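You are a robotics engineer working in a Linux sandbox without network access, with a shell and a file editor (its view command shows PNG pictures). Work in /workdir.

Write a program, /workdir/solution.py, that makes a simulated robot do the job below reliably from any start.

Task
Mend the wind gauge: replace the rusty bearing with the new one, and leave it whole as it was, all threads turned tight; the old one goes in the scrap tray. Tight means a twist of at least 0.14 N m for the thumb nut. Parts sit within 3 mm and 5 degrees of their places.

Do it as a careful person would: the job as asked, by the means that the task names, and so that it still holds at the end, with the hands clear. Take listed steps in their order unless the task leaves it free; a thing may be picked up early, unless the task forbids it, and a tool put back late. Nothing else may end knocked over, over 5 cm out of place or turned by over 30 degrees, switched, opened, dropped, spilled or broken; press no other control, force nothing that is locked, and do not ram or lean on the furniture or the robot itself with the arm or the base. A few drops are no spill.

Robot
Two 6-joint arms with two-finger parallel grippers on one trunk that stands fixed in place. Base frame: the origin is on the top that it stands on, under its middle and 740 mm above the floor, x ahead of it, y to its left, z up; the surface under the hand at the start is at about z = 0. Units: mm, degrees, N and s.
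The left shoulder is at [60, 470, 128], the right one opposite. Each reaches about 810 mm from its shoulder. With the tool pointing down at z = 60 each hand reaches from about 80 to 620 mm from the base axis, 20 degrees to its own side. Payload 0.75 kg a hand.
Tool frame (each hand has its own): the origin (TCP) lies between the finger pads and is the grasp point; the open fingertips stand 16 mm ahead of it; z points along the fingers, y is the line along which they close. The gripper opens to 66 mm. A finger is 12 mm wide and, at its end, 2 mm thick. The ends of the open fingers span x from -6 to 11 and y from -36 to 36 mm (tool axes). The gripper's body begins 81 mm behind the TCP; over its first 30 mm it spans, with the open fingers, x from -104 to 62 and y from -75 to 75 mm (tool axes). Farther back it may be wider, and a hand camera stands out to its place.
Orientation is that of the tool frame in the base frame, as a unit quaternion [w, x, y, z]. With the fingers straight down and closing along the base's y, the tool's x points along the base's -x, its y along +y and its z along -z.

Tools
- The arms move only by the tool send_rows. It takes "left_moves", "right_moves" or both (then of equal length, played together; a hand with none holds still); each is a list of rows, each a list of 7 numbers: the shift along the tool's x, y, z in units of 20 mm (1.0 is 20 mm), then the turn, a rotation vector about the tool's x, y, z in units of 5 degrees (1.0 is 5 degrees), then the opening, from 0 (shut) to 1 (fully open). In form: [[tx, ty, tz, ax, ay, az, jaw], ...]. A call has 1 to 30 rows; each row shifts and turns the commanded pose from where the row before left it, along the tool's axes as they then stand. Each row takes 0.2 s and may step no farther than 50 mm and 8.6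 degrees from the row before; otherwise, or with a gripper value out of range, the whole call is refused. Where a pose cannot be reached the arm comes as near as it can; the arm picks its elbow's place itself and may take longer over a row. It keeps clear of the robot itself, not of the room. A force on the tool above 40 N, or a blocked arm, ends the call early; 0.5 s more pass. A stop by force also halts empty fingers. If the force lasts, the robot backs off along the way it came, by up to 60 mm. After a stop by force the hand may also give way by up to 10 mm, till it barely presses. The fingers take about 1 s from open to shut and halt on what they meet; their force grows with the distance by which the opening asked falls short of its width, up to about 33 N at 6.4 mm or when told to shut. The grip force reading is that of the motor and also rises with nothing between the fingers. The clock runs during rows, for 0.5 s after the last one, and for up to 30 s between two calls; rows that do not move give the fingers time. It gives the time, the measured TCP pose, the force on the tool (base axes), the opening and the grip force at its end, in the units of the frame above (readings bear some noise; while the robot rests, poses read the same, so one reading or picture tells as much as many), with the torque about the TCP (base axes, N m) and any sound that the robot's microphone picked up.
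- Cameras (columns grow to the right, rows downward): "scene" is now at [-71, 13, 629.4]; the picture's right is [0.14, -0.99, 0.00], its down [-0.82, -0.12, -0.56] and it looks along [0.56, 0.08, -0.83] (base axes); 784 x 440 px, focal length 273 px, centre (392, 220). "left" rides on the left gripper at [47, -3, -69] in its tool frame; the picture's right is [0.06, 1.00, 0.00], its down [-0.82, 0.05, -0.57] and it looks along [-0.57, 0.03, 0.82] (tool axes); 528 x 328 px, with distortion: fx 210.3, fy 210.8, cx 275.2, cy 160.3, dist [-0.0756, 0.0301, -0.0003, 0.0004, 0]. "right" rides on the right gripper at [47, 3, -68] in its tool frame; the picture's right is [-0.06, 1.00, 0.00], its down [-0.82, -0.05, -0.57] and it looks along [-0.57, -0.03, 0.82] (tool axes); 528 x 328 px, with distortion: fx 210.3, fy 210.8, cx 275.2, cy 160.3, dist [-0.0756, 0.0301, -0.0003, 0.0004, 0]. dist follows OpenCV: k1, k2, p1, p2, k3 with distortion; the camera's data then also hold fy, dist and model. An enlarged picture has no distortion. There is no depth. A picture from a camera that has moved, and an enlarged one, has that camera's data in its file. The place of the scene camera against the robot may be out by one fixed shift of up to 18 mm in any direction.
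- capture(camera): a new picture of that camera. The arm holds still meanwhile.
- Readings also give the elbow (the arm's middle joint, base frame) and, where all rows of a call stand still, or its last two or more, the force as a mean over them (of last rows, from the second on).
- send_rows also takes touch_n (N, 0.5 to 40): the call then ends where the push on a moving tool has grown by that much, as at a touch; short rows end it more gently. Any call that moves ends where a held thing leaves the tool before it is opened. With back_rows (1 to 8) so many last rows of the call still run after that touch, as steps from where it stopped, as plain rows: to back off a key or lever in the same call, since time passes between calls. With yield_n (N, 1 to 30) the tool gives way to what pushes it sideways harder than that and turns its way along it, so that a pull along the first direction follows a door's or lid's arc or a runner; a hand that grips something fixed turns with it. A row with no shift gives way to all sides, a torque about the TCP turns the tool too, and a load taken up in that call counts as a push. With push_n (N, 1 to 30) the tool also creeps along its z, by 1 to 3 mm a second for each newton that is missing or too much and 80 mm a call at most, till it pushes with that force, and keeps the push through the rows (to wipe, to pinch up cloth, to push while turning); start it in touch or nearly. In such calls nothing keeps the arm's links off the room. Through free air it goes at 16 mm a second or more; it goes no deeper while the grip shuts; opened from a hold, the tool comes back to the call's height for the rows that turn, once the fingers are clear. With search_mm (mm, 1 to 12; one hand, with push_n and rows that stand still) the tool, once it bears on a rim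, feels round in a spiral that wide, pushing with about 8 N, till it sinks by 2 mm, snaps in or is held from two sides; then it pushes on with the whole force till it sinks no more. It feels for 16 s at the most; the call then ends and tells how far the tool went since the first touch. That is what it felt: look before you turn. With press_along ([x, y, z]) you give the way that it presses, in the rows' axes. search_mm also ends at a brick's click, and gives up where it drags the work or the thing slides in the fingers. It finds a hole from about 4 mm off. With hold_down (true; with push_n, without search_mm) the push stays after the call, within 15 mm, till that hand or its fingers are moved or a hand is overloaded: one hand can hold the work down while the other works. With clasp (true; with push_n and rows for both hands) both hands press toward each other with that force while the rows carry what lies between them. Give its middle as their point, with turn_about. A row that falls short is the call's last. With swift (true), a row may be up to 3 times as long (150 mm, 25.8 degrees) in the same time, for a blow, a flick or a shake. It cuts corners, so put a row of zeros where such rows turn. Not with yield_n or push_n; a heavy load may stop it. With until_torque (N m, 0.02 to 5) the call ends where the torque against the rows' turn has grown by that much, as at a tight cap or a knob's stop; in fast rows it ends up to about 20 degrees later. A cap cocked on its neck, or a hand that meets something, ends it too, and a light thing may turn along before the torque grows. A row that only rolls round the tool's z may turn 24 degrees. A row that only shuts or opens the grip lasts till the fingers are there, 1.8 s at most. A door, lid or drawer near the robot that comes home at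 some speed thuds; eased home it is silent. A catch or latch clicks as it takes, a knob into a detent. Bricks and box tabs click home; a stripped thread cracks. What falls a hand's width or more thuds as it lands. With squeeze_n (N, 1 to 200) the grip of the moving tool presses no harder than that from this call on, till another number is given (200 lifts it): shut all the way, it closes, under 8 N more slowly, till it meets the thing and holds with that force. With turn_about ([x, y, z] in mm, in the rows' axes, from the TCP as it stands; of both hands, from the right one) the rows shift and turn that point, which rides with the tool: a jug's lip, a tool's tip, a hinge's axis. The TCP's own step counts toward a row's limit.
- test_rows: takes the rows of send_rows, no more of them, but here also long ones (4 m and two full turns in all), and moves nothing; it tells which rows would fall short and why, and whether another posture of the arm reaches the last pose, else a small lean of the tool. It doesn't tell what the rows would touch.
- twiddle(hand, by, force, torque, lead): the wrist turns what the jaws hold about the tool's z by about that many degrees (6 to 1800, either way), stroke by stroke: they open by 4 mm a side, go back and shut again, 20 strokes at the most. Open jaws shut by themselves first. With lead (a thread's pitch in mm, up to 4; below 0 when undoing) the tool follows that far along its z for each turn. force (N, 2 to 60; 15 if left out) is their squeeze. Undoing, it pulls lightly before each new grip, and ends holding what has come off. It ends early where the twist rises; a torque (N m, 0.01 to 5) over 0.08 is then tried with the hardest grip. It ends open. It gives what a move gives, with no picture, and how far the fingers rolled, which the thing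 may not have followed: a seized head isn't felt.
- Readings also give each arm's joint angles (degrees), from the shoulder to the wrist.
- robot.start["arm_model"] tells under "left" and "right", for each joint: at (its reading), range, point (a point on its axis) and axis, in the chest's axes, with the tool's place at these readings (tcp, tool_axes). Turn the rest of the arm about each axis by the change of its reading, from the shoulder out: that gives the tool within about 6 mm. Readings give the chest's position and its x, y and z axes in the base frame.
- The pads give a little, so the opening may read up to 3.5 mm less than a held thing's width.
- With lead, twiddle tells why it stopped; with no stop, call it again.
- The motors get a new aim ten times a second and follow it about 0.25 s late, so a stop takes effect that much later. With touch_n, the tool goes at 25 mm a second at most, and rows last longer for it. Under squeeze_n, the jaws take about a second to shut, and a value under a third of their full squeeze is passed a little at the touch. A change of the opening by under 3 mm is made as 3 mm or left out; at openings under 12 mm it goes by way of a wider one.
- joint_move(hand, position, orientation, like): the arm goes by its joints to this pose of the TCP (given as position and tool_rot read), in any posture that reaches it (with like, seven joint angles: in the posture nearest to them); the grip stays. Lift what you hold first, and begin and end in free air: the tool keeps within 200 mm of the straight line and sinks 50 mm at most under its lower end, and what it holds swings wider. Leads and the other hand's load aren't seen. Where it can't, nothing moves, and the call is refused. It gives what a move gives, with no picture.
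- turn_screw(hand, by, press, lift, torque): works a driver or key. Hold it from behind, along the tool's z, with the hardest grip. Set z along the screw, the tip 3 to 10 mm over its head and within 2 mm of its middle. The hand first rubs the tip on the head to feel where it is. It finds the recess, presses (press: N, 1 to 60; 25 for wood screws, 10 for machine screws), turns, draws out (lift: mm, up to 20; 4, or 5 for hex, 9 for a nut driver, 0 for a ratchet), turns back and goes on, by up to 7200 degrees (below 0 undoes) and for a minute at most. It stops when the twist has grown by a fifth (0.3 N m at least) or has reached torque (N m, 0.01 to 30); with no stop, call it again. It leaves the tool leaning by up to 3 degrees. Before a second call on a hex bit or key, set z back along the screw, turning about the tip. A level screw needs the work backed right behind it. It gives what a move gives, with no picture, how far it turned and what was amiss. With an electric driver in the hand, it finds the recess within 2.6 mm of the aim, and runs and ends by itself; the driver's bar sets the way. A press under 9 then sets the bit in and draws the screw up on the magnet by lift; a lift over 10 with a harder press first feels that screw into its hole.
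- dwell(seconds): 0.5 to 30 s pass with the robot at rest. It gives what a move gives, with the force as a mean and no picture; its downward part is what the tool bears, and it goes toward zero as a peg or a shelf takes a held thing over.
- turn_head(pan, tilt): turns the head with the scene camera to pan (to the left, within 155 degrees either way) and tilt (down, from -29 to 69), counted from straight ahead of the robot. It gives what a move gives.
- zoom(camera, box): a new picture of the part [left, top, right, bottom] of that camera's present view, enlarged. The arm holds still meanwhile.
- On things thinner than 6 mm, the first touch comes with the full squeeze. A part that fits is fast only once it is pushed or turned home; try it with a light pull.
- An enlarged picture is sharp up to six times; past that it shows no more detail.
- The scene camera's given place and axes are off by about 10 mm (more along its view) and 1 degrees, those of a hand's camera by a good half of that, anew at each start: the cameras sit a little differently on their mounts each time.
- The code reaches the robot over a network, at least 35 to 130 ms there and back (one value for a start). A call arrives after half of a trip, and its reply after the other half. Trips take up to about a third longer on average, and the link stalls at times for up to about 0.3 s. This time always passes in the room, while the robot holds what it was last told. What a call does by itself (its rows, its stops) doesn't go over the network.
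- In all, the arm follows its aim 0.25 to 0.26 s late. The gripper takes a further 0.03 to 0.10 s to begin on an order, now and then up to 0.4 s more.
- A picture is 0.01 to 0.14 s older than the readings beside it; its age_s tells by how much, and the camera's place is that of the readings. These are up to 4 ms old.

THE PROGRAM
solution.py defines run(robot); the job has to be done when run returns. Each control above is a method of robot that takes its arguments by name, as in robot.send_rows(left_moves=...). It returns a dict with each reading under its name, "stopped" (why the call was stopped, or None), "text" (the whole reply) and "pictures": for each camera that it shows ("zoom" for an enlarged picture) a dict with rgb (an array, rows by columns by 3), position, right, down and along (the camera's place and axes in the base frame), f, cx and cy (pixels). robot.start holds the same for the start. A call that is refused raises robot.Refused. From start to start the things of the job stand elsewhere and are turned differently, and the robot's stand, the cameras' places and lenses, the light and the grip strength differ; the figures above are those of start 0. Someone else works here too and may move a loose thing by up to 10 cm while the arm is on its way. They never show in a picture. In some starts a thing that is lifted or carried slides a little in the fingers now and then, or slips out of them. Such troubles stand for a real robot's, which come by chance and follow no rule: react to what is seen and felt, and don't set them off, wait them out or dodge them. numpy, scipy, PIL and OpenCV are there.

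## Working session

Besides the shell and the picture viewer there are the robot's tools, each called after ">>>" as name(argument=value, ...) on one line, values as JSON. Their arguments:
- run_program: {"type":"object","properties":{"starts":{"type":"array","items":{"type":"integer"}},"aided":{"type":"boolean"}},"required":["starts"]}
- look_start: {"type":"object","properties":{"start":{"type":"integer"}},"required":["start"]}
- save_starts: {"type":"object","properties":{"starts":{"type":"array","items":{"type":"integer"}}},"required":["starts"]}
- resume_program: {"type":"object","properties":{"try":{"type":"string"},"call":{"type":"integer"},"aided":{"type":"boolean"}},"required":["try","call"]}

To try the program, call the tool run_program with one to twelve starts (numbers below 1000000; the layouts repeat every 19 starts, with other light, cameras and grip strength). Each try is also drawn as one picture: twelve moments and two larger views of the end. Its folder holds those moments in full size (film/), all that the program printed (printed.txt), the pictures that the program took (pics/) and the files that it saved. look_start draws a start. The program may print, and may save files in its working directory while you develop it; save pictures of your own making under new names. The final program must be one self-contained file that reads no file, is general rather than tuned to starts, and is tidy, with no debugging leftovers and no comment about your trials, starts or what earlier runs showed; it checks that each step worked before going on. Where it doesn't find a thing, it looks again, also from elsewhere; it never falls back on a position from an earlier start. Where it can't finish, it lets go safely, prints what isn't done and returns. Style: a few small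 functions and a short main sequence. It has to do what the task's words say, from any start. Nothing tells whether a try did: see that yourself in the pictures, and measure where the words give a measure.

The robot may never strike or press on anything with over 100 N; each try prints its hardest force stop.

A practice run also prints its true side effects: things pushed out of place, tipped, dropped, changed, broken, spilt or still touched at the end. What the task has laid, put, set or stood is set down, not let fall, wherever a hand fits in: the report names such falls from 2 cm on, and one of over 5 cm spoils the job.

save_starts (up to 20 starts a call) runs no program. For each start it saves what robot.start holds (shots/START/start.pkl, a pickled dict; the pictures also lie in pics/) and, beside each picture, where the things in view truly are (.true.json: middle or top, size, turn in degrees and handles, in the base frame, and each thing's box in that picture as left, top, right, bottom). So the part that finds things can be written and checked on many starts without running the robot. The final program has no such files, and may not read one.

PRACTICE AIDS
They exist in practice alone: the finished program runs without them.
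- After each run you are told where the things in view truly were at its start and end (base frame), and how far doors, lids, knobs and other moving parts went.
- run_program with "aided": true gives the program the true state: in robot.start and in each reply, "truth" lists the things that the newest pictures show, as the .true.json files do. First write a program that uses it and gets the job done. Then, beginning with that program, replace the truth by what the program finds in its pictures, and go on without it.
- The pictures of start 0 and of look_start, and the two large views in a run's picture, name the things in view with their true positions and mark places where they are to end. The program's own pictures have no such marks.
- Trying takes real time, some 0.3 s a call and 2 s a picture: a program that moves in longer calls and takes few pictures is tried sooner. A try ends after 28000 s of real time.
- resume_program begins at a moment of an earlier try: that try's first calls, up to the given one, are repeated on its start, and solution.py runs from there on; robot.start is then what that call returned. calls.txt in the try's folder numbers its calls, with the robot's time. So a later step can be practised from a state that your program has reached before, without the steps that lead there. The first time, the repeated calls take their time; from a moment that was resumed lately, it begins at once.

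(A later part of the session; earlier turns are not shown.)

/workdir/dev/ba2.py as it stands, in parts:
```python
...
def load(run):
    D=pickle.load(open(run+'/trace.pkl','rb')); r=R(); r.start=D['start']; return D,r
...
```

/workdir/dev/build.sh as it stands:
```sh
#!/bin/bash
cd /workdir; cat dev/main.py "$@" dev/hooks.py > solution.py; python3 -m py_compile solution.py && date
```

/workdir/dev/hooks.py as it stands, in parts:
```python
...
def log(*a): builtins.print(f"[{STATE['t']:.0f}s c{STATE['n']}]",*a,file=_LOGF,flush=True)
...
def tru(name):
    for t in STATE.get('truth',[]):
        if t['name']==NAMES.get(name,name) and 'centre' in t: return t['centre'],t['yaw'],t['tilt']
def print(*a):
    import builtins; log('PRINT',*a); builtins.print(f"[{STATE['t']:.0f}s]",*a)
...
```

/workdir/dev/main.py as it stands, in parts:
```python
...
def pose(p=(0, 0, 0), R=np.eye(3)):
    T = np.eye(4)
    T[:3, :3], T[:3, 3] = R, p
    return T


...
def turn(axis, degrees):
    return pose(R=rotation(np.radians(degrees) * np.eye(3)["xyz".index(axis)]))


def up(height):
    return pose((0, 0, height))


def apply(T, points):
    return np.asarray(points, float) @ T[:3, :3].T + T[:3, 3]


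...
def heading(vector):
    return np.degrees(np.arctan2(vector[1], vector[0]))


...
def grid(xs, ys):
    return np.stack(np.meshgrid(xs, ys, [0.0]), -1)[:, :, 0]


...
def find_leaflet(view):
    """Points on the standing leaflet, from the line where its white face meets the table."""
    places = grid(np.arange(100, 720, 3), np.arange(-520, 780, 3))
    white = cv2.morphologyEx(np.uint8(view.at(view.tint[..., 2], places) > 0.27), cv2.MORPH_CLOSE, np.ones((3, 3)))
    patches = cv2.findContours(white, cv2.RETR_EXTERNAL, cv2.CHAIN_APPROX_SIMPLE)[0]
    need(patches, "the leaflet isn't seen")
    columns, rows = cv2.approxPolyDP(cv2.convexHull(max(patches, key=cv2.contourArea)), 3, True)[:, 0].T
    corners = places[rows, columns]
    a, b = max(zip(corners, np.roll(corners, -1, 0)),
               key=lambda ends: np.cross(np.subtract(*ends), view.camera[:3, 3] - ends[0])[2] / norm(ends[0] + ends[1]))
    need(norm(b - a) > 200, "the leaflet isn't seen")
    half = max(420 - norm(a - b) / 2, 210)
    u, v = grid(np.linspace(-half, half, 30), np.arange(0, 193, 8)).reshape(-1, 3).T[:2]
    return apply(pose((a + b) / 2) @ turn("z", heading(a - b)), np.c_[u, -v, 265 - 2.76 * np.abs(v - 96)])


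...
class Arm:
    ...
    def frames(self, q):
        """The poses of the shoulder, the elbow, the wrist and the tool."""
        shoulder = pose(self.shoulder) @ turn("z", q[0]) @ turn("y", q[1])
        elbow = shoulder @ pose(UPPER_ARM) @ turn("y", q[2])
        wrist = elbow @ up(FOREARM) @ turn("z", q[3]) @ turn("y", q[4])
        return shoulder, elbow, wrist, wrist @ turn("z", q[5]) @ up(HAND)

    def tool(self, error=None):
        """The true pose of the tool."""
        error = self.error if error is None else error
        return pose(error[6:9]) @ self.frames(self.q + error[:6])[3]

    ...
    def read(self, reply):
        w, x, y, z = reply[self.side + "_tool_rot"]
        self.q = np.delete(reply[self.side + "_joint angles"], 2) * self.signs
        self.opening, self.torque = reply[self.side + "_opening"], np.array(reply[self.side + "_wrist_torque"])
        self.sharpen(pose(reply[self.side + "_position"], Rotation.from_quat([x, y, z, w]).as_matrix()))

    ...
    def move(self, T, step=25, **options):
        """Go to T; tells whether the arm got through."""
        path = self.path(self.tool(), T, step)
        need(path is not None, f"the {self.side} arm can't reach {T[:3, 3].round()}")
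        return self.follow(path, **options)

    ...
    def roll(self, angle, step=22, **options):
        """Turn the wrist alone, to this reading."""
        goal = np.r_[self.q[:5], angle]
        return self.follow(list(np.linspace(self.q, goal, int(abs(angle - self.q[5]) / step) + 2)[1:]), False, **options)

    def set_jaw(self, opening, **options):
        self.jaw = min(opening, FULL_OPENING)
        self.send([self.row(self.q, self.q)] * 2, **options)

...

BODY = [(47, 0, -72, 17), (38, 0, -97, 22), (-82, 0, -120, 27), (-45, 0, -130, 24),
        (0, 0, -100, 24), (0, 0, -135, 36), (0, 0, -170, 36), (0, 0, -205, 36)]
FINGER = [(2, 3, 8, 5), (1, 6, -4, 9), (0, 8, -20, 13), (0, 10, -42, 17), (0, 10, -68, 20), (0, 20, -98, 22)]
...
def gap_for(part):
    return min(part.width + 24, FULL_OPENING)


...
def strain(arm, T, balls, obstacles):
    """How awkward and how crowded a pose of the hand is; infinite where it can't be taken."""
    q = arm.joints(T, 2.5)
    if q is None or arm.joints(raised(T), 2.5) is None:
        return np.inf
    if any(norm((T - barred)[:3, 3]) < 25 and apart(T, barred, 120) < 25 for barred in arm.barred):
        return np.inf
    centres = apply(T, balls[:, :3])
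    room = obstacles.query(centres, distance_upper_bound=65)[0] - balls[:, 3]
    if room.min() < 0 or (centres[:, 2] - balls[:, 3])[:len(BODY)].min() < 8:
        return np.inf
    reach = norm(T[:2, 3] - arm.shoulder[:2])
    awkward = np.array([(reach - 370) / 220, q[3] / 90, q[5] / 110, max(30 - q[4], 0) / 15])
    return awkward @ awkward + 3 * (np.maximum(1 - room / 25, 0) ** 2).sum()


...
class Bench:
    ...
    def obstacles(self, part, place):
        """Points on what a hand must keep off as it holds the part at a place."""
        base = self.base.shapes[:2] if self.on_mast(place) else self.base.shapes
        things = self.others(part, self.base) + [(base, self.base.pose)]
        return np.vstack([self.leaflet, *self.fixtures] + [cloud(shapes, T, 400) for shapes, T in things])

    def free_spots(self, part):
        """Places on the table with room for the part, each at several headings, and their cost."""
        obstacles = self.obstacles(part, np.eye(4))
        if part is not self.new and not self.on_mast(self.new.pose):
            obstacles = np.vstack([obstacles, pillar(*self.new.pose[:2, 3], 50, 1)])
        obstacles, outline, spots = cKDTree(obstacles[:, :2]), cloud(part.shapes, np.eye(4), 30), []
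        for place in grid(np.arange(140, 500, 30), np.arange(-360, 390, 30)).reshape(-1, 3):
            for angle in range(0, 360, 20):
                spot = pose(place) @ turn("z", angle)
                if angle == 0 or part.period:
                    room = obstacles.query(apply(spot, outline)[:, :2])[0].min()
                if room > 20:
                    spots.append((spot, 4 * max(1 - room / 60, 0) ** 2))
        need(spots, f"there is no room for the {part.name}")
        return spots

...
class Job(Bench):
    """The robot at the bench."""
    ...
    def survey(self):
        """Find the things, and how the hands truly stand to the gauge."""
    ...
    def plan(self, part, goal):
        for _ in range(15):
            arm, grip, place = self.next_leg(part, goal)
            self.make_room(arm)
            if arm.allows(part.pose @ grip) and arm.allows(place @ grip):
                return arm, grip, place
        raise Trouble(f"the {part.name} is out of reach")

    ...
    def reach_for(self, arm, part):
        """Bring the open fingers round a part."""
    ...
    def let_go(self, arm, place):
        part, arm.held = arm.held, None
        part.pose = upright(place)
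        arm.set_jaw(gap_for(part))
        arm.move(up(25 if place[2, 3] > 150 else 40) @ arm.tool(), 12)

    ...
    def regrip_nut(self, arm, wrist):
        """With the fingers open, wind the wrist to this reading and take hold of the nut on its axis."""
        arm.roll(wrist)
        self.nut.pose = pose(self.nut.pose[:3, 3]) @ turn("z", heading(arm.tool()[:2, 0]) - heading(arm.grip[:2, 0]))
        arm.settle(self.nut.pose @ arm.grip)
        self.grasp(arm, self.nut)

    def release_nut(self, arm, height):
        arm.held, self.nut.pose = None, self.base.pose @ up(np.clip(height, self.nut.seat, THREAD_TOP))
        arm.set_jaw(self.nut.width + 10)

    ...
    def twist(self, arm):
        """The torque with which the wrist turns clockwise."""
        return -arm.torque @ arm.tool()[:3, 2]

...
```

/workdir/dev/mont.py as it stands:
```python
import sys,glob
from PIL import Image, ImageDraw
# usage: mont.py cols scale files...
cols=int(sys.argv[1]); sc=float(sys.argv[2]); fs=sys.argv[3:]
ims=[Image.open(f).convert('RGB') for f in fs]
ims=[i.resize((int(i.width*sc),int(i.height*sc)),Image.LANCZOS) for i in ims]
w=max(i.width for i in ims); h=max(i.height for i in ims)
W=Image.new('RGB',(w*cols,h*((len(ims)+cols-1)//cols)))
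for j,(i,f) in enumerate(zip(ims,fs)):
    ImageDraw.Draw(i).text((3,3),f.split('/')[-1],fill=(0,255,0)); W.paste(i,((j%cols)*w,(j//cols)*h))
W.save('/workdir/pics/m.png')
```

>>> run_program(starts=[4,10], aided=true)

```text
start 4: the program ran to its end; ended at 886 s after 593 calls; force stops 0; side effects: none; picture: runs/016_start4/film.png
truly, at the start (base frame, mm): new bearing middle [185.0, 314.0, 7.0], turned -170.0 degrees; wind vane middle [276.0, 116.0, 97.0], turned -90.0 degrees; long spacer middle [276.0, 110.0, 114.0], turned -90.0 degrees; brass bush middle [276.0, 110.0, 136.0], turned -90.0 degrees; cup rotor middle [274.0, 95.0, 162.0], turned -90.0 degrees; rain hood middle [276.0, 110.0, 174.0], turned -90.0 degrees; thumb nut middle [276.0, 110.0, 192.0], turned -90.0 degrees; rusty bearing middle [276.0, 110.0, 67.0], turned -90.0 degrees; scrap tray top [226.0, -220.0, 4.0], turned -90.0 degrees; leaflet middle [478.0, 513.0, 133.0], turned -87.0 degrees; scrap tray middle [226.0, -220.0, 15.0], turned -90.0 degrees
truly, at the end (base frame, mm): new bearing middle [276.0, 110.0, 67.0], turned 179.0 degrees; wind vane middle [277.0, 116.0, 97.0], turned -90.0 degrees; long spacer middle [276.0, 110.0, 114.0], turned -87.0 degrees; brass bush middle [277.0, 110.0, 136.0], turned -110.0 degrees; cup rotor middle [274.0, 95.0, 162.0], turned -90.0 degrees; rain hood middle [276.0, 110.0, 174.0], turned -20.0 degrees; thumb nut middle [276.0, 110.0, 192.0], turned 147.0 degrees; rusty bearing middle [234.0, -213.0, 11.0], turned 24.0 degrees; scrap tray top [226.0, -213.0, 4.0], turned -90.0 degrees; leaflet middle [478.0, 513.0, 133.0], turned -87.0 degrees
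[425s] Starting over: the new bearing isn't where it was.

start 10: the program ran to its end; ended at 1125 s after 697 calls; force stops 0; side effects: none; picture: runs/016_start10/film.png
truly, at the start (base frame, mm): new bearing middle [294.0, 202.0, 7.0], turned 76.0 degrees; wind vane middle [226.0, 66.0, 97.0], turned -90.0 degrees; long spacer middle [226.0, 60.0, 114.0], turned -90.0 degrees; brass bush middle [226.0, 60.0, 136.0], turned -90.0 degrees; cup rotor middle [224.0, 45.0, 162.0], turned -90.0 degrees; rain hood middle [226.0, 60.0, 174.0], turned -90.0 degrees; thumb nut middle [226.0, 60.0, 192.0], turned -90.0 degrees; rusty bearing middle [226.0, 60.0, 67.0], turned -90.0 degrees; scrap tray top [176.0, -270.0, 4.0], turned -90.0 degrees; scrap tray middle [176.0, -270.0, 15.0], turned -90.0 degrees
truly, at the end (base frame, mm): new bearing middle [226.0, 60.0, 67.0], turned 20.0 degrees; wind vane middle [226.0, 66.0, 97.0], turned -89.0 degrees; long spacer middle [226.0, 60.0, 114.0], turned -81.0 degrees; brass bush middle [226.0, 60.0, 136.0], turned -95.0 degrees; cup rotor middle [224.0, 45.0, 162.0], turned -89.0 degrees; rain hood middle [226.0, 60.0, 174.0], turned -4.0 degrees; thumb nut middle [226.0, 60.0, 192.0], turned 143.0 degrees; rusty bearing middle [185.0, -273.0, 11.0], turned 23.0 degrees; scrap tray top [176.0, -274.0, 4.0], turned -90.0 degrees; leaflet middle [472.0, 499.0, 133.0], turned -91.0 degrees; scrap tray middle [176.0, -274.0, 15.0], turned -90.0 degrees
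[408s] Starting over: the vane slipped out.
[538s] Starting over: the new bearing slipped out.
[628s] Starting over: the vane slipped out.
```

```bash
cd /workdir && cat > dev/moved.py <<'E'
import sys,pickle,numpy as np
d=pickle.load(open(f'/workdir/runs/{sys.argv[1]}/trace.pkl','rb')); names=sys.argv[2:] or ['leaflet','scrap tray','new bearing']
last={}
for n,m,k,r in d['trace']:
    for t in r.get('truth',[]):
        if t['name'] in names and 'centre' in t:
            c=np.array(t['centre']); 
            if t['name'] in last and np.abs(c-last[t['name']][1]).max()>1 and (c[2]<20 or t['name']=='leaflet'): print(t['name'],'calls',last[t['name']][0],n,last[t['name']][1],c,t['yaw'])
            last[t['name']]=(n,c)
E
for s in 4 10; do python3 dev/moved.py 016_start$s; grep -E "====|plan|PRINT|real" runs/016_start$s/log.txt | cut -c1-130 | grep -v "====" ; done
```

```text
scrap tray calls 258 259 [ 226. -220.   15.] [ 226. -213.   15.] -90.0
new bearing calls 272 273 [185. 314.   7.] [234. 355.   7.] -164.0
new bearing calls 273 274 [234. 355.   7.] [236. 357.   7.] -163.0
new bearing calls 274 275 [236. 357.   7.] [246. 365.   7.] -163.0
[69s c41] plan left tilt 0 [274.77 111.78 184.  ] -> [380. 240.   0.] barred 0 cpu 0.4
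[204s c118] plan left tilt 10 [274.77 111.78 166.  ] -> [320. 300.   0.] barred 0 cpu 0.5
[232s c141] plan left tilt 20 [275.1  110.75 142.94] -> [470. 120.   0.] barred 0 cpu 1.5
[267s c167] plan left tilt 15 [274.77 111.78 130.  ] -> [140. 180.   0.] barred 0 cpu 0.5
[295s c189] plan left tilt 15 [274.77 111.78  98.  ] -> [470. 210.   0.] barred 0 cpu 0.5
[322s c210] plan left tilt 30 [274.67 111.85  74.4 ] -> [380. -30.   0.] barred 0 cpu 1.1
[366s c238] plan right tilt 30 [274.77 111.78  60.  ] -> [ 228.99 -222.      2.25] barred 0 cpu 0.1
[414s c270] plan left tilt 30 [179.03 314.48   0.5 ] -> [274.77 111.78  60.  ] barred 3 cpu 0.3
[425s c274] PRINT Starting over: the new bearing isn't where it was.
[437s c284] plan left tilt 30 [238.88 366.58   0.44] -> [274.77 111.78  60.  ] barred 3 cpu 0.1
[480s c315] plan left tilt 30 [379.81 -31.41  -1.85] -> [274.77 111.78  74.  ] barred 3 cpu 0.1
[517s c345] plan left tilt 15 [470.43 209.29  -1.36] -> [274.77 111.78  98.  ] barred 3 cpu 0.1
[560s c380] plan left tilt 15 [141.09 178.5   -0.21] -> [274.77 111.78 130.  ] barred 3 cpu 0.1
[600s c415] plan left tilt 20 [471.6  118.43  -2.17] -> [274.77 111.78 142.  ] barred 3 cpu 0.0
[644s c449] plan left tilt 10 [320.34 300.32  -0.32] -> [274.77 111.78 166.  ] barred 3 cpu 0.1
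[693s c492] plan left tilt 0 [381.63 240.85  -0.15] -> [274.77 111.78 184.  ] barred 3 cpu 0.0
[886s c593] real 1135.203754901886 cpu 96.491264586
leaflet calls 120 121 [466. 486. 133.] [473. 496. 133.] -91.0
leaflet calls 122 123 [473. 496. 133.] [473. 498. 133.] -91.0
scrap tray calls 302 303 [ 176. -270.   15.] [ 176. -274.   15.] -90.0
[89s c50] plan left tilt 0 [240.88  54.09 184.  ] -> [440. 210.   0.] barred 0 cpu 0.4
[232s c130] plan left tilt 10 [240.88  54.09 166.  ] -> [170. 210.   0.] barred 0 cpu 0.5
[281s c159] plan right tilt 20 [241.16  52.93 142.74] -> [ 410. -270.    0.] barred 0 cpu 1.6
[327s c187] plan left tilt 15 [240.88  54.09 130.  ] -> [290. 330.   0.] barred 0 cpu 0.6
[360s c212] plan left tilt 15 [240.88  54.09  98.  ] -> [410. 120.   0.] barred 0 cpu 0.5
[393s c238] plan left tilt 30 [240.74  54.37  74.42] -> [350. -60.   0.] barred 0 cpu 1.0
[408s c246] PRINT Starting over: the vane slipped out.
[421s c257] plan left tilt 30 [240.36  54.31  74.14] -> [350. -60.   0.] barred 0 cpu 1.1
[471s c282] plan right tilt 30 [240.88  54.09  60.  ] -> [ 191.17 -278.83    2.27] barred 0 cpu 0.1
[519s c311] plan left tilt 30 [307.62 197.55   0.13] -> [240.88  54.09  60.  ] barred 0 cpu 0.1
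[538s c323] PRINT Starting over: the new bearing slipped out.
[552s c334] plan left tilt 30 [306.29 197.12   0.27] -> [240.88  54.09  60.  ] barred 0 cpu 0.1
[608s c371] plan right tilt 30 [351.97 -61.14  -0.95] -> [240.88  54.09  74.  ] barred 0 cpu 0.1
[628s c383] PRINT Starting over: the vane slipped out.
[641s c395] plan right tilt 30 [351.98 -60.59   0.56] -> [240.88  54.09  74.  ] barred 0 cpu 0.1
[709s c439] plan left tilt 15 [412.08 118.9   -1.47] -> [240.88  54.09  98.  ] barred 0 cpu 0.1
[751s c473] plan left tilt 15 [293.28 328.69  -0.86] -> [240.88  54.09 130.  ] barred 0 cpu 0.1
[800s c505] plan right tilt 20 [ 411.54 -268.13   -2.28] -> [240.88  54.09 142.  ] barred 0 cpu 0.1
[859s c543] plan left tilt 10 [171.82 207.49   0.36] -> [240.88  54.09 166.  ] barred 0 cpu 0.1
[905s c582] plan left tilt 0 [441.33 210.11   0.31] -> [240.88  54.09 184.  ] barred 0 cpu 0.0
[1124s c697] real 1347.6076881885529 cpu 114.775472358
```

```bash
cd /workdir && sed -n '/> start_nut/,$p' runs/016_start4/log.txt | cut -c1-170 | grep -v "> grasp" | awk 'NR<36 || NR>60'
```

```text
[711s c503] > start_nut left
[711s c503] > aim_at_mast left 
[711s c503] > hover left  
[717s c505]   move l [-59.1 418.3 230.  150.1   1.2   0. ] miss [ 0.76 -0.7   1.17] 0.3deg F [-4.6 10.6 -6.4] o26.0 
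[718s c506]   move l [-59.1 418.3 226.8 150.1   1.2   0. ] miss [ 0.24 -0.15 -0.72] 0.4deg F [  6.3 -10.9   4.9] o26.0 
[718s c507]   fit128 red q=0.67 c=0.72 d=[ 0.01 -0.01 -0.26  1.01  0.21  0.  ] |z|=0.3
[718s c507]   fit129 red q=0.68 c=0.72 d=[ 0.03 -0.07 -0.33  1.04  0.18  0.  ] |z|=0.1
[718s c507]   fit130 red q=0.67 c=0.72 d=[ 0.31 -1.43 -1.61 -0.27  0.18 -0.  ] |z|=0.3
[718s c507] hold True [ 0.   -0.48 -0.18  2.27  0.43 -0.12] o 26.0 truth ([277.0, 110.0, 215.0], 148.0, 2)
[718s c508]   fit131 blue+white+steel+orange+brass+ q=0.80 c=0.73 d=[-0.48  0.21  0.11 -0.18 -0.09 -0.13] |z|=1.2
[721s c509]   move l [-59.1 418.7 225.1 150.1   2.3   0. ] miss [ 0.17 -0.19  0.03] 0.4deg F [ 1.7 -0.8  3.4] o26.0 
[721s c510]   fit132 blue+white+steel+orange+brass+ q=0.81 c=0.73 d=[-0.2   0.02 -0.1  -0.01  0.01  0.04] |z|=0.9
[723s c511]   move l [-59.1 418.7 225.1 150.1   2.3   0. ] miss [-0.32  0.73 -0.25] 0.2deg F [-4.   9.  -5.7] o26.0 
[723s c512]   fit133 red q=0.66 c=0.72 d=[-0.01  0.02  0.01 -0.02  0.04 -0.  ] |z|=0.0
[723s c512]   fit134 red q=0.65 c=0.72 d=[ 0.06 -0.21 -0.21 -0.14  0.08 -0.  ] |z|=0.1
[723s c512]   fit135 red q=0.66 c=0.72 d=[ 0.11 -0.31 -0.3  -0.23 -0.   -0.  ] |z|=0.1
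[723s c512] hold True [-0.01 -0.45 -0.17  2.25  0.46 -0.12] o 26.0 truth ([275.0, 112.0, 214.0], 148.0, 3)
[725s c513]   move l [-59.1 418.7 219.1 150.1   2.3   0.1] miss [ 0.05  0.98 -1.86] 0.4deg F [ 2.9 -3.7  4.5] o26.0 
[726s c514]   move l [-59.1 418.7 219.1 150.1   2.3   0.1] miss [-0.13 -0.64  0.95] 0.2deg F [-6.  11.2 -5.2] o26.0 
[727s c515]   move l [-59.1 418.7 219.1 150.1   2.3   0.1] miss [-1.15  0.48 -1.11] 0.3deg F [  6.5 -11.3   3.2] o26.0 
[728s c516]   move l [-59.1 418.7 219.1 150.1   2.3   0.1] miss [-1.34  0.68 -0.88] 0.3deg F [-0.8 -0.2 -6. ] o26.0 
[729s c517]   move l [-59.1 418.7 219.1 150.1   2.3   0.1] miss [-0.61  0.02  1.99] 0.3deg F [-5.7  8.6 -3.8] o26.0 
[730s c518]   move l [-59.1 418.7 219.1 150.1   2.3   0.1] miss [-0.34  0.63  0.15] 0.5deg F [ 1.  -2.3  3.5] o26.0 
[730s c518] > lower left 
[731s c519]   move l [-59.1 418.7 208.6 150.1   2.3   0.1] miss [ 0.24 -0.92  2.15] 0.4deg F [ 3.8 -7.3 10.5] o26.0 
[739s c521]   roll 150.1 z 208.7 o25.1 F [0.4, 0.2, 0.3] Tz -0.12 
[740s c522]   move l [ -59.   420.2  216.7 -151.2    0.7   -2. ] miss [ 0.12 -0.01 -7.88] 0.8deg F [ -5.1  11.6 -14.8] o25.1 
[741s c523] > run_nut_down left
[745s c524]   roll -149.8 z 214.1 o38.1 F [0.6, 1.5, -2.6] Tz 0.13 
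[746s c525]   move l [-59.  417.7 210.  148.8   0.    0. ] miss [-0.81  0.56 -0.39] 0.1deg F [  5.1 -10.7   3.7] o38.1 
[747s c526]   move l [-59.  417.7 210.  148.8   0.    0. ] miss [-0.12 -0.46  0.77] 0.3deg F [-6.6  8.5 -4.9] o38.1 
[749s c528]   move l [-59.  418.2 208.8 148.6  -0.    0.1] miss [-0.   -0.09  1.5 ] 0.2deg F [ 1.4 -6.7  7.7] o26.4 
[757s c530]   roll 150.2 z 209.0 o26.2 F [-1.4, 1.5, 0.4] Tz -0.13 
[762s c532]   roll -149.8 z 207.9 o38.3 F [2.7, -5.5, 4.9] Tz 0.08 
[762s c533]   move l [-59.  417.7 208.9 149.6   0.    0. ] miss [-0.33  0.58 -0.25] 0.2deg F [ 6.1 -8.6  2.2] o38.3 
[857s c574]   move l [-59.  417.7 203.7 149.7   0.    0. ] miss [-0.42 -0.36 -0.47] 0.2deg F [ 4.7 -9.5  1.9] o37.8 
[859s c576]   move l [-59.  417.7 201.6 149.9   0.1  -0. ] miss [-0.01  0.02  1.47] 0.2deg F [  5.6 -11.3   4.5] o26.6 
[862s c577]   ! send_rows stopped in row 8 (left hand): the torque grew by the amount asked; the commanded pose is now the measured one ['stopped in row 8 (left hand): th
[862s c577]   roll -86.4 z 203.0 o26.2 F [1.1, -3.0, 0.6] Tz 0.17 STOPPED
[863s c578] > tighten_nut left
[864s c579]   roll -60.8 z 203.2 o37.8 F [1.2, -3.0, 2.3] Tz -0.12 
[865s c580]   roll -55.6 z 203.0 o37.8 F [-2.0, 2.8, -2.8] Tz -0.08 
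[866s c581]   roll -51.1 z 202.9 o37.8 F [2.2, -3.3, 0.6] Tz -0.10 
[867s c582]   roll -45.7 z 202.9 o37.8 F [-3.1, 4.4, -1.2] Tz -0.11 
[868s c583]   roll -40.8 z 202.9 o37.8 F [-2.5, 3.2, -2.1] Tz -0.12 
[869s c584]   move l [-59.  417.7 203.5  40.4   0.   -0. ] miss [ 0.56  0.92 -1.02] 0.2deg F [-4.8 10.6 -5.8] o37.8 
[870s c585]   move l [-59.  417.7 203.5  40.4   0.   -0. ] miss [-0.02  0.21 -0.22] 0.2deg F [-5.2 10.1 -4.9] o37.8 
[873s c587]   roll -37.6 z 203.0 o26.0 F [-6.4, 8.5, 0.4] Tz -0.66 
[873s c587] > let_go left 
[876s c589]   move l [-59.2 418.6 228.1  36.   -0.3   0.2] miss [ 0.49  0.14 -1.29] 0.3deg F [-5.9 11.  -5.7] o51.9 
[876s c590]   fit136 blue+white+steel+orange+brass+ q=0.82 c=0.74 d=[ 1.06 -0.17 -0.39  0.13 -0.02  0.02] |z|=0.5
[876s c591]   fit137 red q=0.66 c=0.74 d=[-0.54  0.19  0.57 -0.   -0.    0.  ] |z|=0.5
[876s c591] done nut [274.23 111.97 184.57] 0.0 truth ([276.0, 110.0, 192.0], 147.0, 0)
[886s c593] real 1135.203754901886 cpu 96.491264586
```

```bash
cd /workdir && grep -E " c(25[0-9]|26[0-3])\]" runs/016_start4/log.txt | cut -c1-150; echo; grep -E " c(11[5-9]|12[0-4])\]" runs/016_start10/log.txt | cut -c1-150; echo; sed -n '/> run_nut_down/,$p' runs/016_start10/log.txt | grep -E "roll|>" | grep -v grasp | cut -c1-110 | tail -14; python3 dev/mont.py 3 0.6 $(ls runs/016_start10/film/* | sed -n '3p') $(grep -E " c25[0-9]\].*fit" runs/016_start4/log.txt | sed -E 's/.*fit([0-9]+) .*/\1/' | awk '{printf "runs/016_start4/fit%03d.jpg ",$1}')
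```

```text
[391s c250]   move r [ 55.1 302.5 230.  126.2  30.6  -0.2] miss [ 0.53  0.83 -0.82] 0.2deg F [6.4 6.8 1.2] o31.5 
[393s c251]   move r [ 55.1 302.5  91.4 126.2  30.6  -0.2] miss [ 1.51 -0.62 -0.61] 0.3deg F [-0.1  1.3  3. ] o31.5 
[393s c252]   fit58 rust q=0.75 c=0.41 d=[-0.12 -0.26 -0.1  -0.06  0.04 -0.  ] |z|=0.2
[393s c252] hold True [ 0.11  0.04  1.3  -0.48  0.5  -0.27] o 31.5 truth ([234.0, -225.0, 77.0], 26.0, 0)
[393s c253]   fit59 red q=0.72 c=0.71 d=[ 3.89 -2.94  1.41 -0.    0.   -1.31] |z|=1.0
[393s c253] > set_down right 
[393s c253] > hover right  
[395s c255]   move r [ 55.1 307.1  52.9 124.9  30.7  -0.2] miss [-0.76 -1.    0.15] 0.2deg F [0.2 1.  2.9] o31.5 
[395s c256]   fit60 rust q=0.87 c=0.41 d=[-0.03 -0.12 -2.58 -0.85  0.34 -0.  ] |z|=1.7
[395s c256] hold True [ 0.06 -0.1  -1.28 -1.33  0.84 -0.27] o 31.5 truth ([234.0, -221.0, 37.0], 24.0, 1)
[397s c257]   move r [ 55.1 307.3  35.4 124.8  31.6  -0.1] miss [-1.19  1.4  -1.2 ] 0.3deg F [-0.2 -0.1  2.8] o31.5 
[397s c257] > lower right 
[398s c258]   move r [ 55.1 307.3  22.9 124.8  31.6  -0.1] miss [-0.72  0.64  3.14] 0.3deg F [-3.2 -2.3 12.7] o31.5 
[398s c258] > let_go right 
[401s c260]   move r [ 55.2 306.3  62.3 124.6  32.1   0.2] miss [1.77 1.64 1.16] 0.4deg F [ 0.5 -0.1 -6.1] o58.5 
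[401s c261]   fit61 rust q=0.87 c=0.51 d=[ 6.24 -2.78  0.97  0.   -0.   -0.  ] |z|=2.3
[401s c261] done rusty bearing [ 231.21 -211.26    4.63] 119.6 truth ([234.0, -213.0, 11.0], 24.0, 0)
[401s c261] ==== new bearing home
[404s c262]   move r [ 55.1 308.7 230.  124.5  31.8   0. ] miss [ 0.73 -0.01  0.26] 0.4deg F [-0.1  0.6 -3.8] o58.5 

[205s c115]   fit25 red q=0.64 c=0.72 d=[ 0.   -0.31  0.27  1.01  0.13 -0.  ] |z|=0.4
[205s c115]   fit26 red q=0.64 c=0.72 d=[-0.   -0.21  0.37  1.26  0.01 -0.  ] |z|=0.2
[205s c115]   fit27 red q=0.63 c=0.72 d=[-0.   -0.18  0.38  1.37 -0.05 -0.  ] |z|=0.1
[205s c115] hold True [ 0.06 -0.56  0.68  1.27 -0.01  0.11] o 26.2 truth ([226.0, 61.0, 219.0], 139.0, 0)
[205s c115] > set_down left 
[205s c115] > hover left  
[224s c121]   move l [-34.4 459.5  48.3   4.3   1.2  -0.2] miss [-0.63 -3.06  1.63] 0.7deg F [ 1.6 -2.9  3.1] o26.2 
[224s c122]   fit28 red q=0.63 c=0.82 d=[ 0.03  0.06 -0.26  1.35  0.24 -0.01] |z|=0.4
[224s c122]   fit29 red q=0.59 c=0.83 d=[ 0.13 -0.38 -0.77  1.    0.18 -0.  ] |z|=0.2
[224s c122]   fit30 red q=0.58 c=0.83 d=[ 0.08 -0.23 -0.63  1.18  0.27 -0.  ] |z|=0.1
[224s c122] hold True [ 0.09 -0.49  0.43  2.61  0.23  0.11] o 26.2 truth ([426.0, 211.0, 41.0], 25.0, 2)
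[226s c123]   move l [-34.4 459.1  28.5   4.3   2.6  -0.2] miss [ 0.4  -1.37 -0.34] 0.4deg F [ 1.5 -2.7  4.6] o26.2 
[226s c123] > lower left 
[227s c124]   move l [-34.4 459.1  16.    4.3   2.6  -0.2] miss [ 0.7  -0.22  1.47] 0.1deg F [ 1.7 -1.   8.2] o26.2 

[1056s c658]   roll -150.3 z 205.6 o37.8 F [4.6, -11.1, 3.0] Tz 0.11 
[1071s c667]   roll 149.6 z 203.8 o26.8 F [-0.5, -4.3, 0.0] Tz -0.11 
[1075s c669]   roll -150.2 z 202.9 o37.8 F [4.6, -10.1, 2.2] Tz 0.13 
[1089s c675]   roll 149.9 z 204.3 o25.0 F [-3.0, 6.1, 0.6] Tz -0.17 
[1093s c677]   roll -150.4 z 202.4 o38.0 F [-1.1, 3.9, 0.0] Tz 0.10 
[1101s c682]   roll -89.6 z 203.3 o26.0 F [-1.6, 3.4, 0.4] Tz 0.19 STOPPED
[1102s c683] > tighten_nut left
[1104s c684]   roll -60.5 z 203.1 o37.8 F [-1.4, 1.6, -0.7] Tz -0.09 
[1105s c685]   roll -55.5 z 203.1 o37.8 F [0.7, -4.0, 1.3] Tz -0.09 
[1106s c686]   roll -50.6 z 203.1 o37.8 F [-0.7, -0.8, 0.7] Tz -0.08 
[1107s c687]   roll -45.8 z 203.0 o37.8 F [0.6, -3.6, 1.5] Tz -0.11 
[1108s c688]   roll -40.7 z 203.0 o37.8 F [-0.8, 0.6, -1.0] Tz -0.10 
[1111s c691]   roll -37.1 z 203.3 o26.2 F [-1.3, -0.5, 0.0] Tz -0.39 
[1111s c691] > let_go left 
```

View /workdir/pics/m.png

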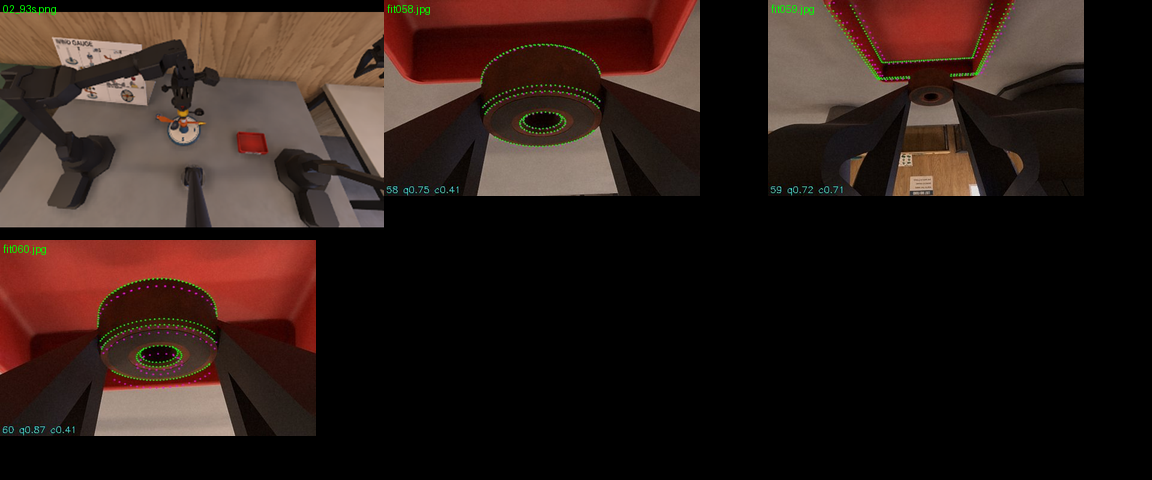

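```bash
cd /workdir && python3 - <<'E'
s=open('dev/main.py').read()
def rep(a,b):
    global s
    assert s.count(a)==1,(s.count(a),a); s=s.replace(a,b)
rep('''BODY = [(47, 0, -72, 17), (38, 0, -97, 22), (-82, 0, -120, 27), (-45, 0, -130, 24),
        (0, 0, -100, 24), (0, 0, -135, 36), (0, 0, -170, 36), (0, 0, -205, 36)]''','''BODY = [(47, 0, -72, 17), (38, 0, -97, 22), (-82, 0, -120, 27), (-45, 0, -130, 24), (0, 56, -102, 22),
        (0, -56, -102, 22), (0, 0, -100, 24), (0, 0, -135, 36), (0, 0, -170, 36), (0, 0, -205, 36)]''')
rep('''    centres = apply(T, balls[:, :3])
    room = obstacles.query(centres, distance_upper_bound=65)[0] - balls[:, 3]
    if room.min() < 0 or (centres[:, 2] - balls[:, 3])[:len(BODY)].min() < 8:
''','''    elbow, wrist = (frame[:3, 3] for frame in arm.frames(q)[1:3])
    centres = np.vstack([apply(T, balls[:, :3]), np.linspace(wrist, elbow, 7)[1:5]])
    radii = np.r_[balls[:, 3], [40] * 4]
    room = obstacles.query(centres, distance_upper_bound=65)[0] - radii
    if room.min() < 0 or (centres[:, 2] - radii)[:len(BODY)].min() < 8:
''')
rep('''    half = max(420 - norm(a - b) / 2, 210)
    u, v = grid(np.linspace(-half, half, 30), np.arange(0, 193, 8)).reshape(-1, 3).T[:2]
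    return apply(pose((a + b) / 2) @ turn("z", heading(a - b)), np.c_[u, -v, 265 - 2.76 * np.abs(v - 96)])
''','''    half = max(420 - norm(a - b) / 2, 210) + 20
    u, v = grid(np.linspace(-half, half, 30), np.arange(-8, 201, 8)).reshape(-1, 3).T[:2]
    return apply(pose((a + b) / 2) @ turn("z", heading(a - b)), np.c_[u, -v, 287 - 2.76 * np.abs(v - 96)])
''')
rep('''reshape(-1, 3):
            for angle in range(0, 360, 20):
''','''reshape(-1, 3):
            by_leaflet = 8 * max(1 - norm((self.leaflet - place)[:, :2], axis=1).min() / 140, 0) ** 2
            for angle in range(0, 360, 20):
''')
rep("spots.append((spot, 4 * max(1 - room / 60, 0) ** 2))","spots.append((spot, by_leaflet + 4 * max(1 - room / 60, 0) ** 2))")
rep('''        arm.set_jaw(gap_for(part))
        arm.move(up(25 if''','''        arm.set_jaw(part.width + 10)
        arm.move(up(25 if''')
open('dev/main.py','w').write(s)
E
cat > dev/p2.py <<'E'

def run(robot):
    J=Job(robot); J.survey(); nut=J.nut
    arm,grip,place=J.plan(nut,None); arm.grip=grip; J.reach_for(arm,nut)
    def steps(angles,tag):
        out=[]
        for a in angles: arm.roll(a); out.append(f'{arm.q[5]:.1f}:{J.twist(arm):.2f}')
        log('STEPS',tag,' '.join(out),tru('nut'))
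    for k,(back,step,ut) in enumerate([(150,10,0.1),(200,10,0.04),(120,5,0.06),(170,15,0.05)]):
        J.regrip_nut(arm,100); log('NUT',tru('nut')); steps(np.r_[100-np.arange(1,5),96-np.arange(1,9)*5.],'undo')
        arm.roll(100-back); log('NUT loose',tru('nut')); J.release_nut(arm,184.5)
        J.regrip_nut(arm,-150); arm.move(up(-1.5)@arm.tool(),free=False); arm.roll(150,step,until_torque=ut); log('STOP',step,ut,back,arm.q[5]+150,J.twist(arm),tru('nut'))
        if k%2: steps(arm.q[5]+np.arange(1,7)*1.5,'on')
        J.release_nut(arm,184)
    J.regrip_nut(arm,100); log('NUT',tru('nut')); steps(np.r_[100-np.arange(1,5),96-np.arange(1,9)*5.],'undo')
E
dev/build.sh dev/p2.py
```

```text
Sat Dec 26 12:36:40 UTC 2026
```

>>> run_program(starts=[23], aided=true)

```text
start 23: the program ran to its end; ended at 237 s after 179 calls; force stops 0; side effects: gauge nut is still touched; picture: runs/017_start23/film.png
truly, at the start (base frame, mm): new bearing middle [185.0, 314.0, 7.0], turned -170.0 degrees; wind vane middle [276.0, 116.0, 97.0], turned -90.0 degrees; long spacer middle [276.0, 110.0, 114.0], turned -90.0 degrees; brass bush middle [276.0, 110.0, 136.0], turned -90.0 degrees; cup rotor middle [274.0, 95.0, 162.0], turned -90.0 degrees; rain hood middle [276.0, 110.0, 174.0], turned -90.0 degrees; thumb nut middle [276.0, 110.0, 192.0], turned -90.0 degrees; rusty bearing middle [276.0, 110.0, 67.0], turned -90.0 degrees; scrap tray top [226.0, -220.0, 4.0], turned -90.0 degrees; scrap tray middle [226.0, -220.0, 15.0], turned -90.0 degrees; leaflet middle [478.0, 513.0, 133.0], turned -87.0 degrees
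truly, at the end (base frame, mm): new bearing middle [185.0, 314.0, 7.0], turned -170.0 degrees; wind vane middle [276.0, 116.0, 97.0], turned -90.0 degrees; long spacer middle [276.0, 110.0, 114.0], turned -90.0 degrees; brass bush middle [276.0, 110.0, 136.0], turned -90.0 degrees; cup rotor middle [274.0, 95.0, 162.0], turned -90.0 degrees; rain hood middle [276.0, 110.0, 174.0], turned -90.0 degrees; thumb nut middle [276.0, 110.0, 192.0], turned -47.0 degrees; rusty bearing middle [276.0, 110.0, 67.0], turned -90.0 degrees; scrap tray top [226.0, -220.0, 4.0], turned -90.0 degrees; scrap tray middle [226.0, -220.0, 15.0], turned -90.0 degrees
```

```bash
cd /workdir && grep -E "STEPS|NUT|STOP |Trace|Error" runs/017_start23/log.txt | cut -c1-260
```

```text
[84s c50] NUT ([276.0, 110.0, 192.0], -90.0, 0)
[95s c62] STEPS undo 99.5:-0.32 98.5:-0.39 97.4:-0.33 96.6:-0.31 91.7:-0.37 86.5:-0.29 81.4:-0.28 76.1:-0.19 71.0:-0.14 65.9:-0.15 61.2:-0.17 56.2:-0.15 ([276.0, 110.0, 192.0], -90.0, 0)
[97s c63] NUT loose ([276.0, 110.0, 192.0], -90.0, 0)
[108s c69] STOP 10 0.1 150 143.28070664485438 -0.31935797782968056 ([276.0, 110.0, 192.0], -90.0, 0)
[115s c75] NUT ([276.0, 110.0, 192.0], -90.0, 0)
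[127s c87] STEPS undo 99.2:0.13 97.6:-0.26 96.6:-0.26 95.7:-0.26 90.8:-0.17 85.6:-0.13 80.6:-0.13 75.6:-0.12 70.3:-0.10 65.6:-0.12 60.2:-0.11 55.3:-0.11 ([276.0, 110.0, 192.0], -90.0, 0)
[129s c88] NUT loose ([276.0, 110.0, 192.0], -90.0, 0)
[143s c97] STOP 10 0.04 200 211.38226006988253 -0.19089554256072 ([276.0, 110.0, 192.0], -90.0, 0)
[149s c103] STEPS on 61.5:0.36 62.9:0.54 64.1:0.57 65.9:0.61 67.2:0.60 69.0:0.56 ([276.0, 110.0, 192.0], -90.0, 0)
[157s c111] NUT ([276.0, 110.0, 192.0], -90.0, 0)
[169s c123] STEPS undo 98.8:-0.11 98.7:-0.34 97.8:-0.36 96.7:-0.38 91.9:-0.38 86.6:-0.31 81.8:-0.27 76.6:-0.21 71.3:-0.13 66.2:-0.08 61.4:-0.16 56.1:-0.14 ([276.0, 110.0, 192.0], -90.0, 0)
[170s c124] NUT loose ([276.0, 110.0, 192.0], -90.0, 0)
[185s c132] STOP 5 0.06 120 108.49034498211009 -0.22987076173064006 ([276.0, 110.0, 192.0], -90.0, 0)
[190s c136] NUT ([276.0, 110.0, 192.0], -90.0, 0)
[202s c148] STEPS undo 98.7:-0.10 97.7:-0.13 96.7:-0.12 95.7:-0.14 91.1:-0.36 86.2:-0.35 81.3:-0.27 76.0:-0.19 70.9:-0.15 66.1:-0.13 61.1:-0.15 56.2:-0.18 ([276.0, 110.0, 192.0], -90.0, 0)
[204s c149] NUT loose ([276.0, 110.0, 192.0], -90.0, 0)
[214s c156] STOP 15 0.05 170 169.8024999475294 -0.19936739245059948 ([276.0, 110.0, 192.0], -90.0, 0)
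[220s c162] STEPS on 20.0:0.43 21.0:0.67 22.5:0.62 23.9:0.60 25.7:0.58 27.6:0.23 ([276.0, 110.0, 192.0], -90.0, 0)
[226s c167] NUT ([276.0, 110.0, 192.0], -90.0, 0)
[237s c179] STEPS undo 98.6:-0.35 98.1:-0.39 97.1:-0.38 96.0:-0.36 91.1:-0.38 86.0:-0.32 81.0:-0.22 75.8:-0.18 70.8:-0.17 65.8:-0.19 60.9:-0.13 55.4:-0.13 ([276.0, 110.0, 192.0], -90.0, 0)
```

```bash
cd /workdir; ls; wc -l dev/main.py; cat dev/build.sh
```

```text
__pycache__
dev
pics
runs
shots
solution.py
start0
1255 dev/main.py
#!/bin/bash
cd /workdir; cat dev/main.py "$@" dev/hooks.py > solution.py; python3 -m py_compile solution.py && date
```

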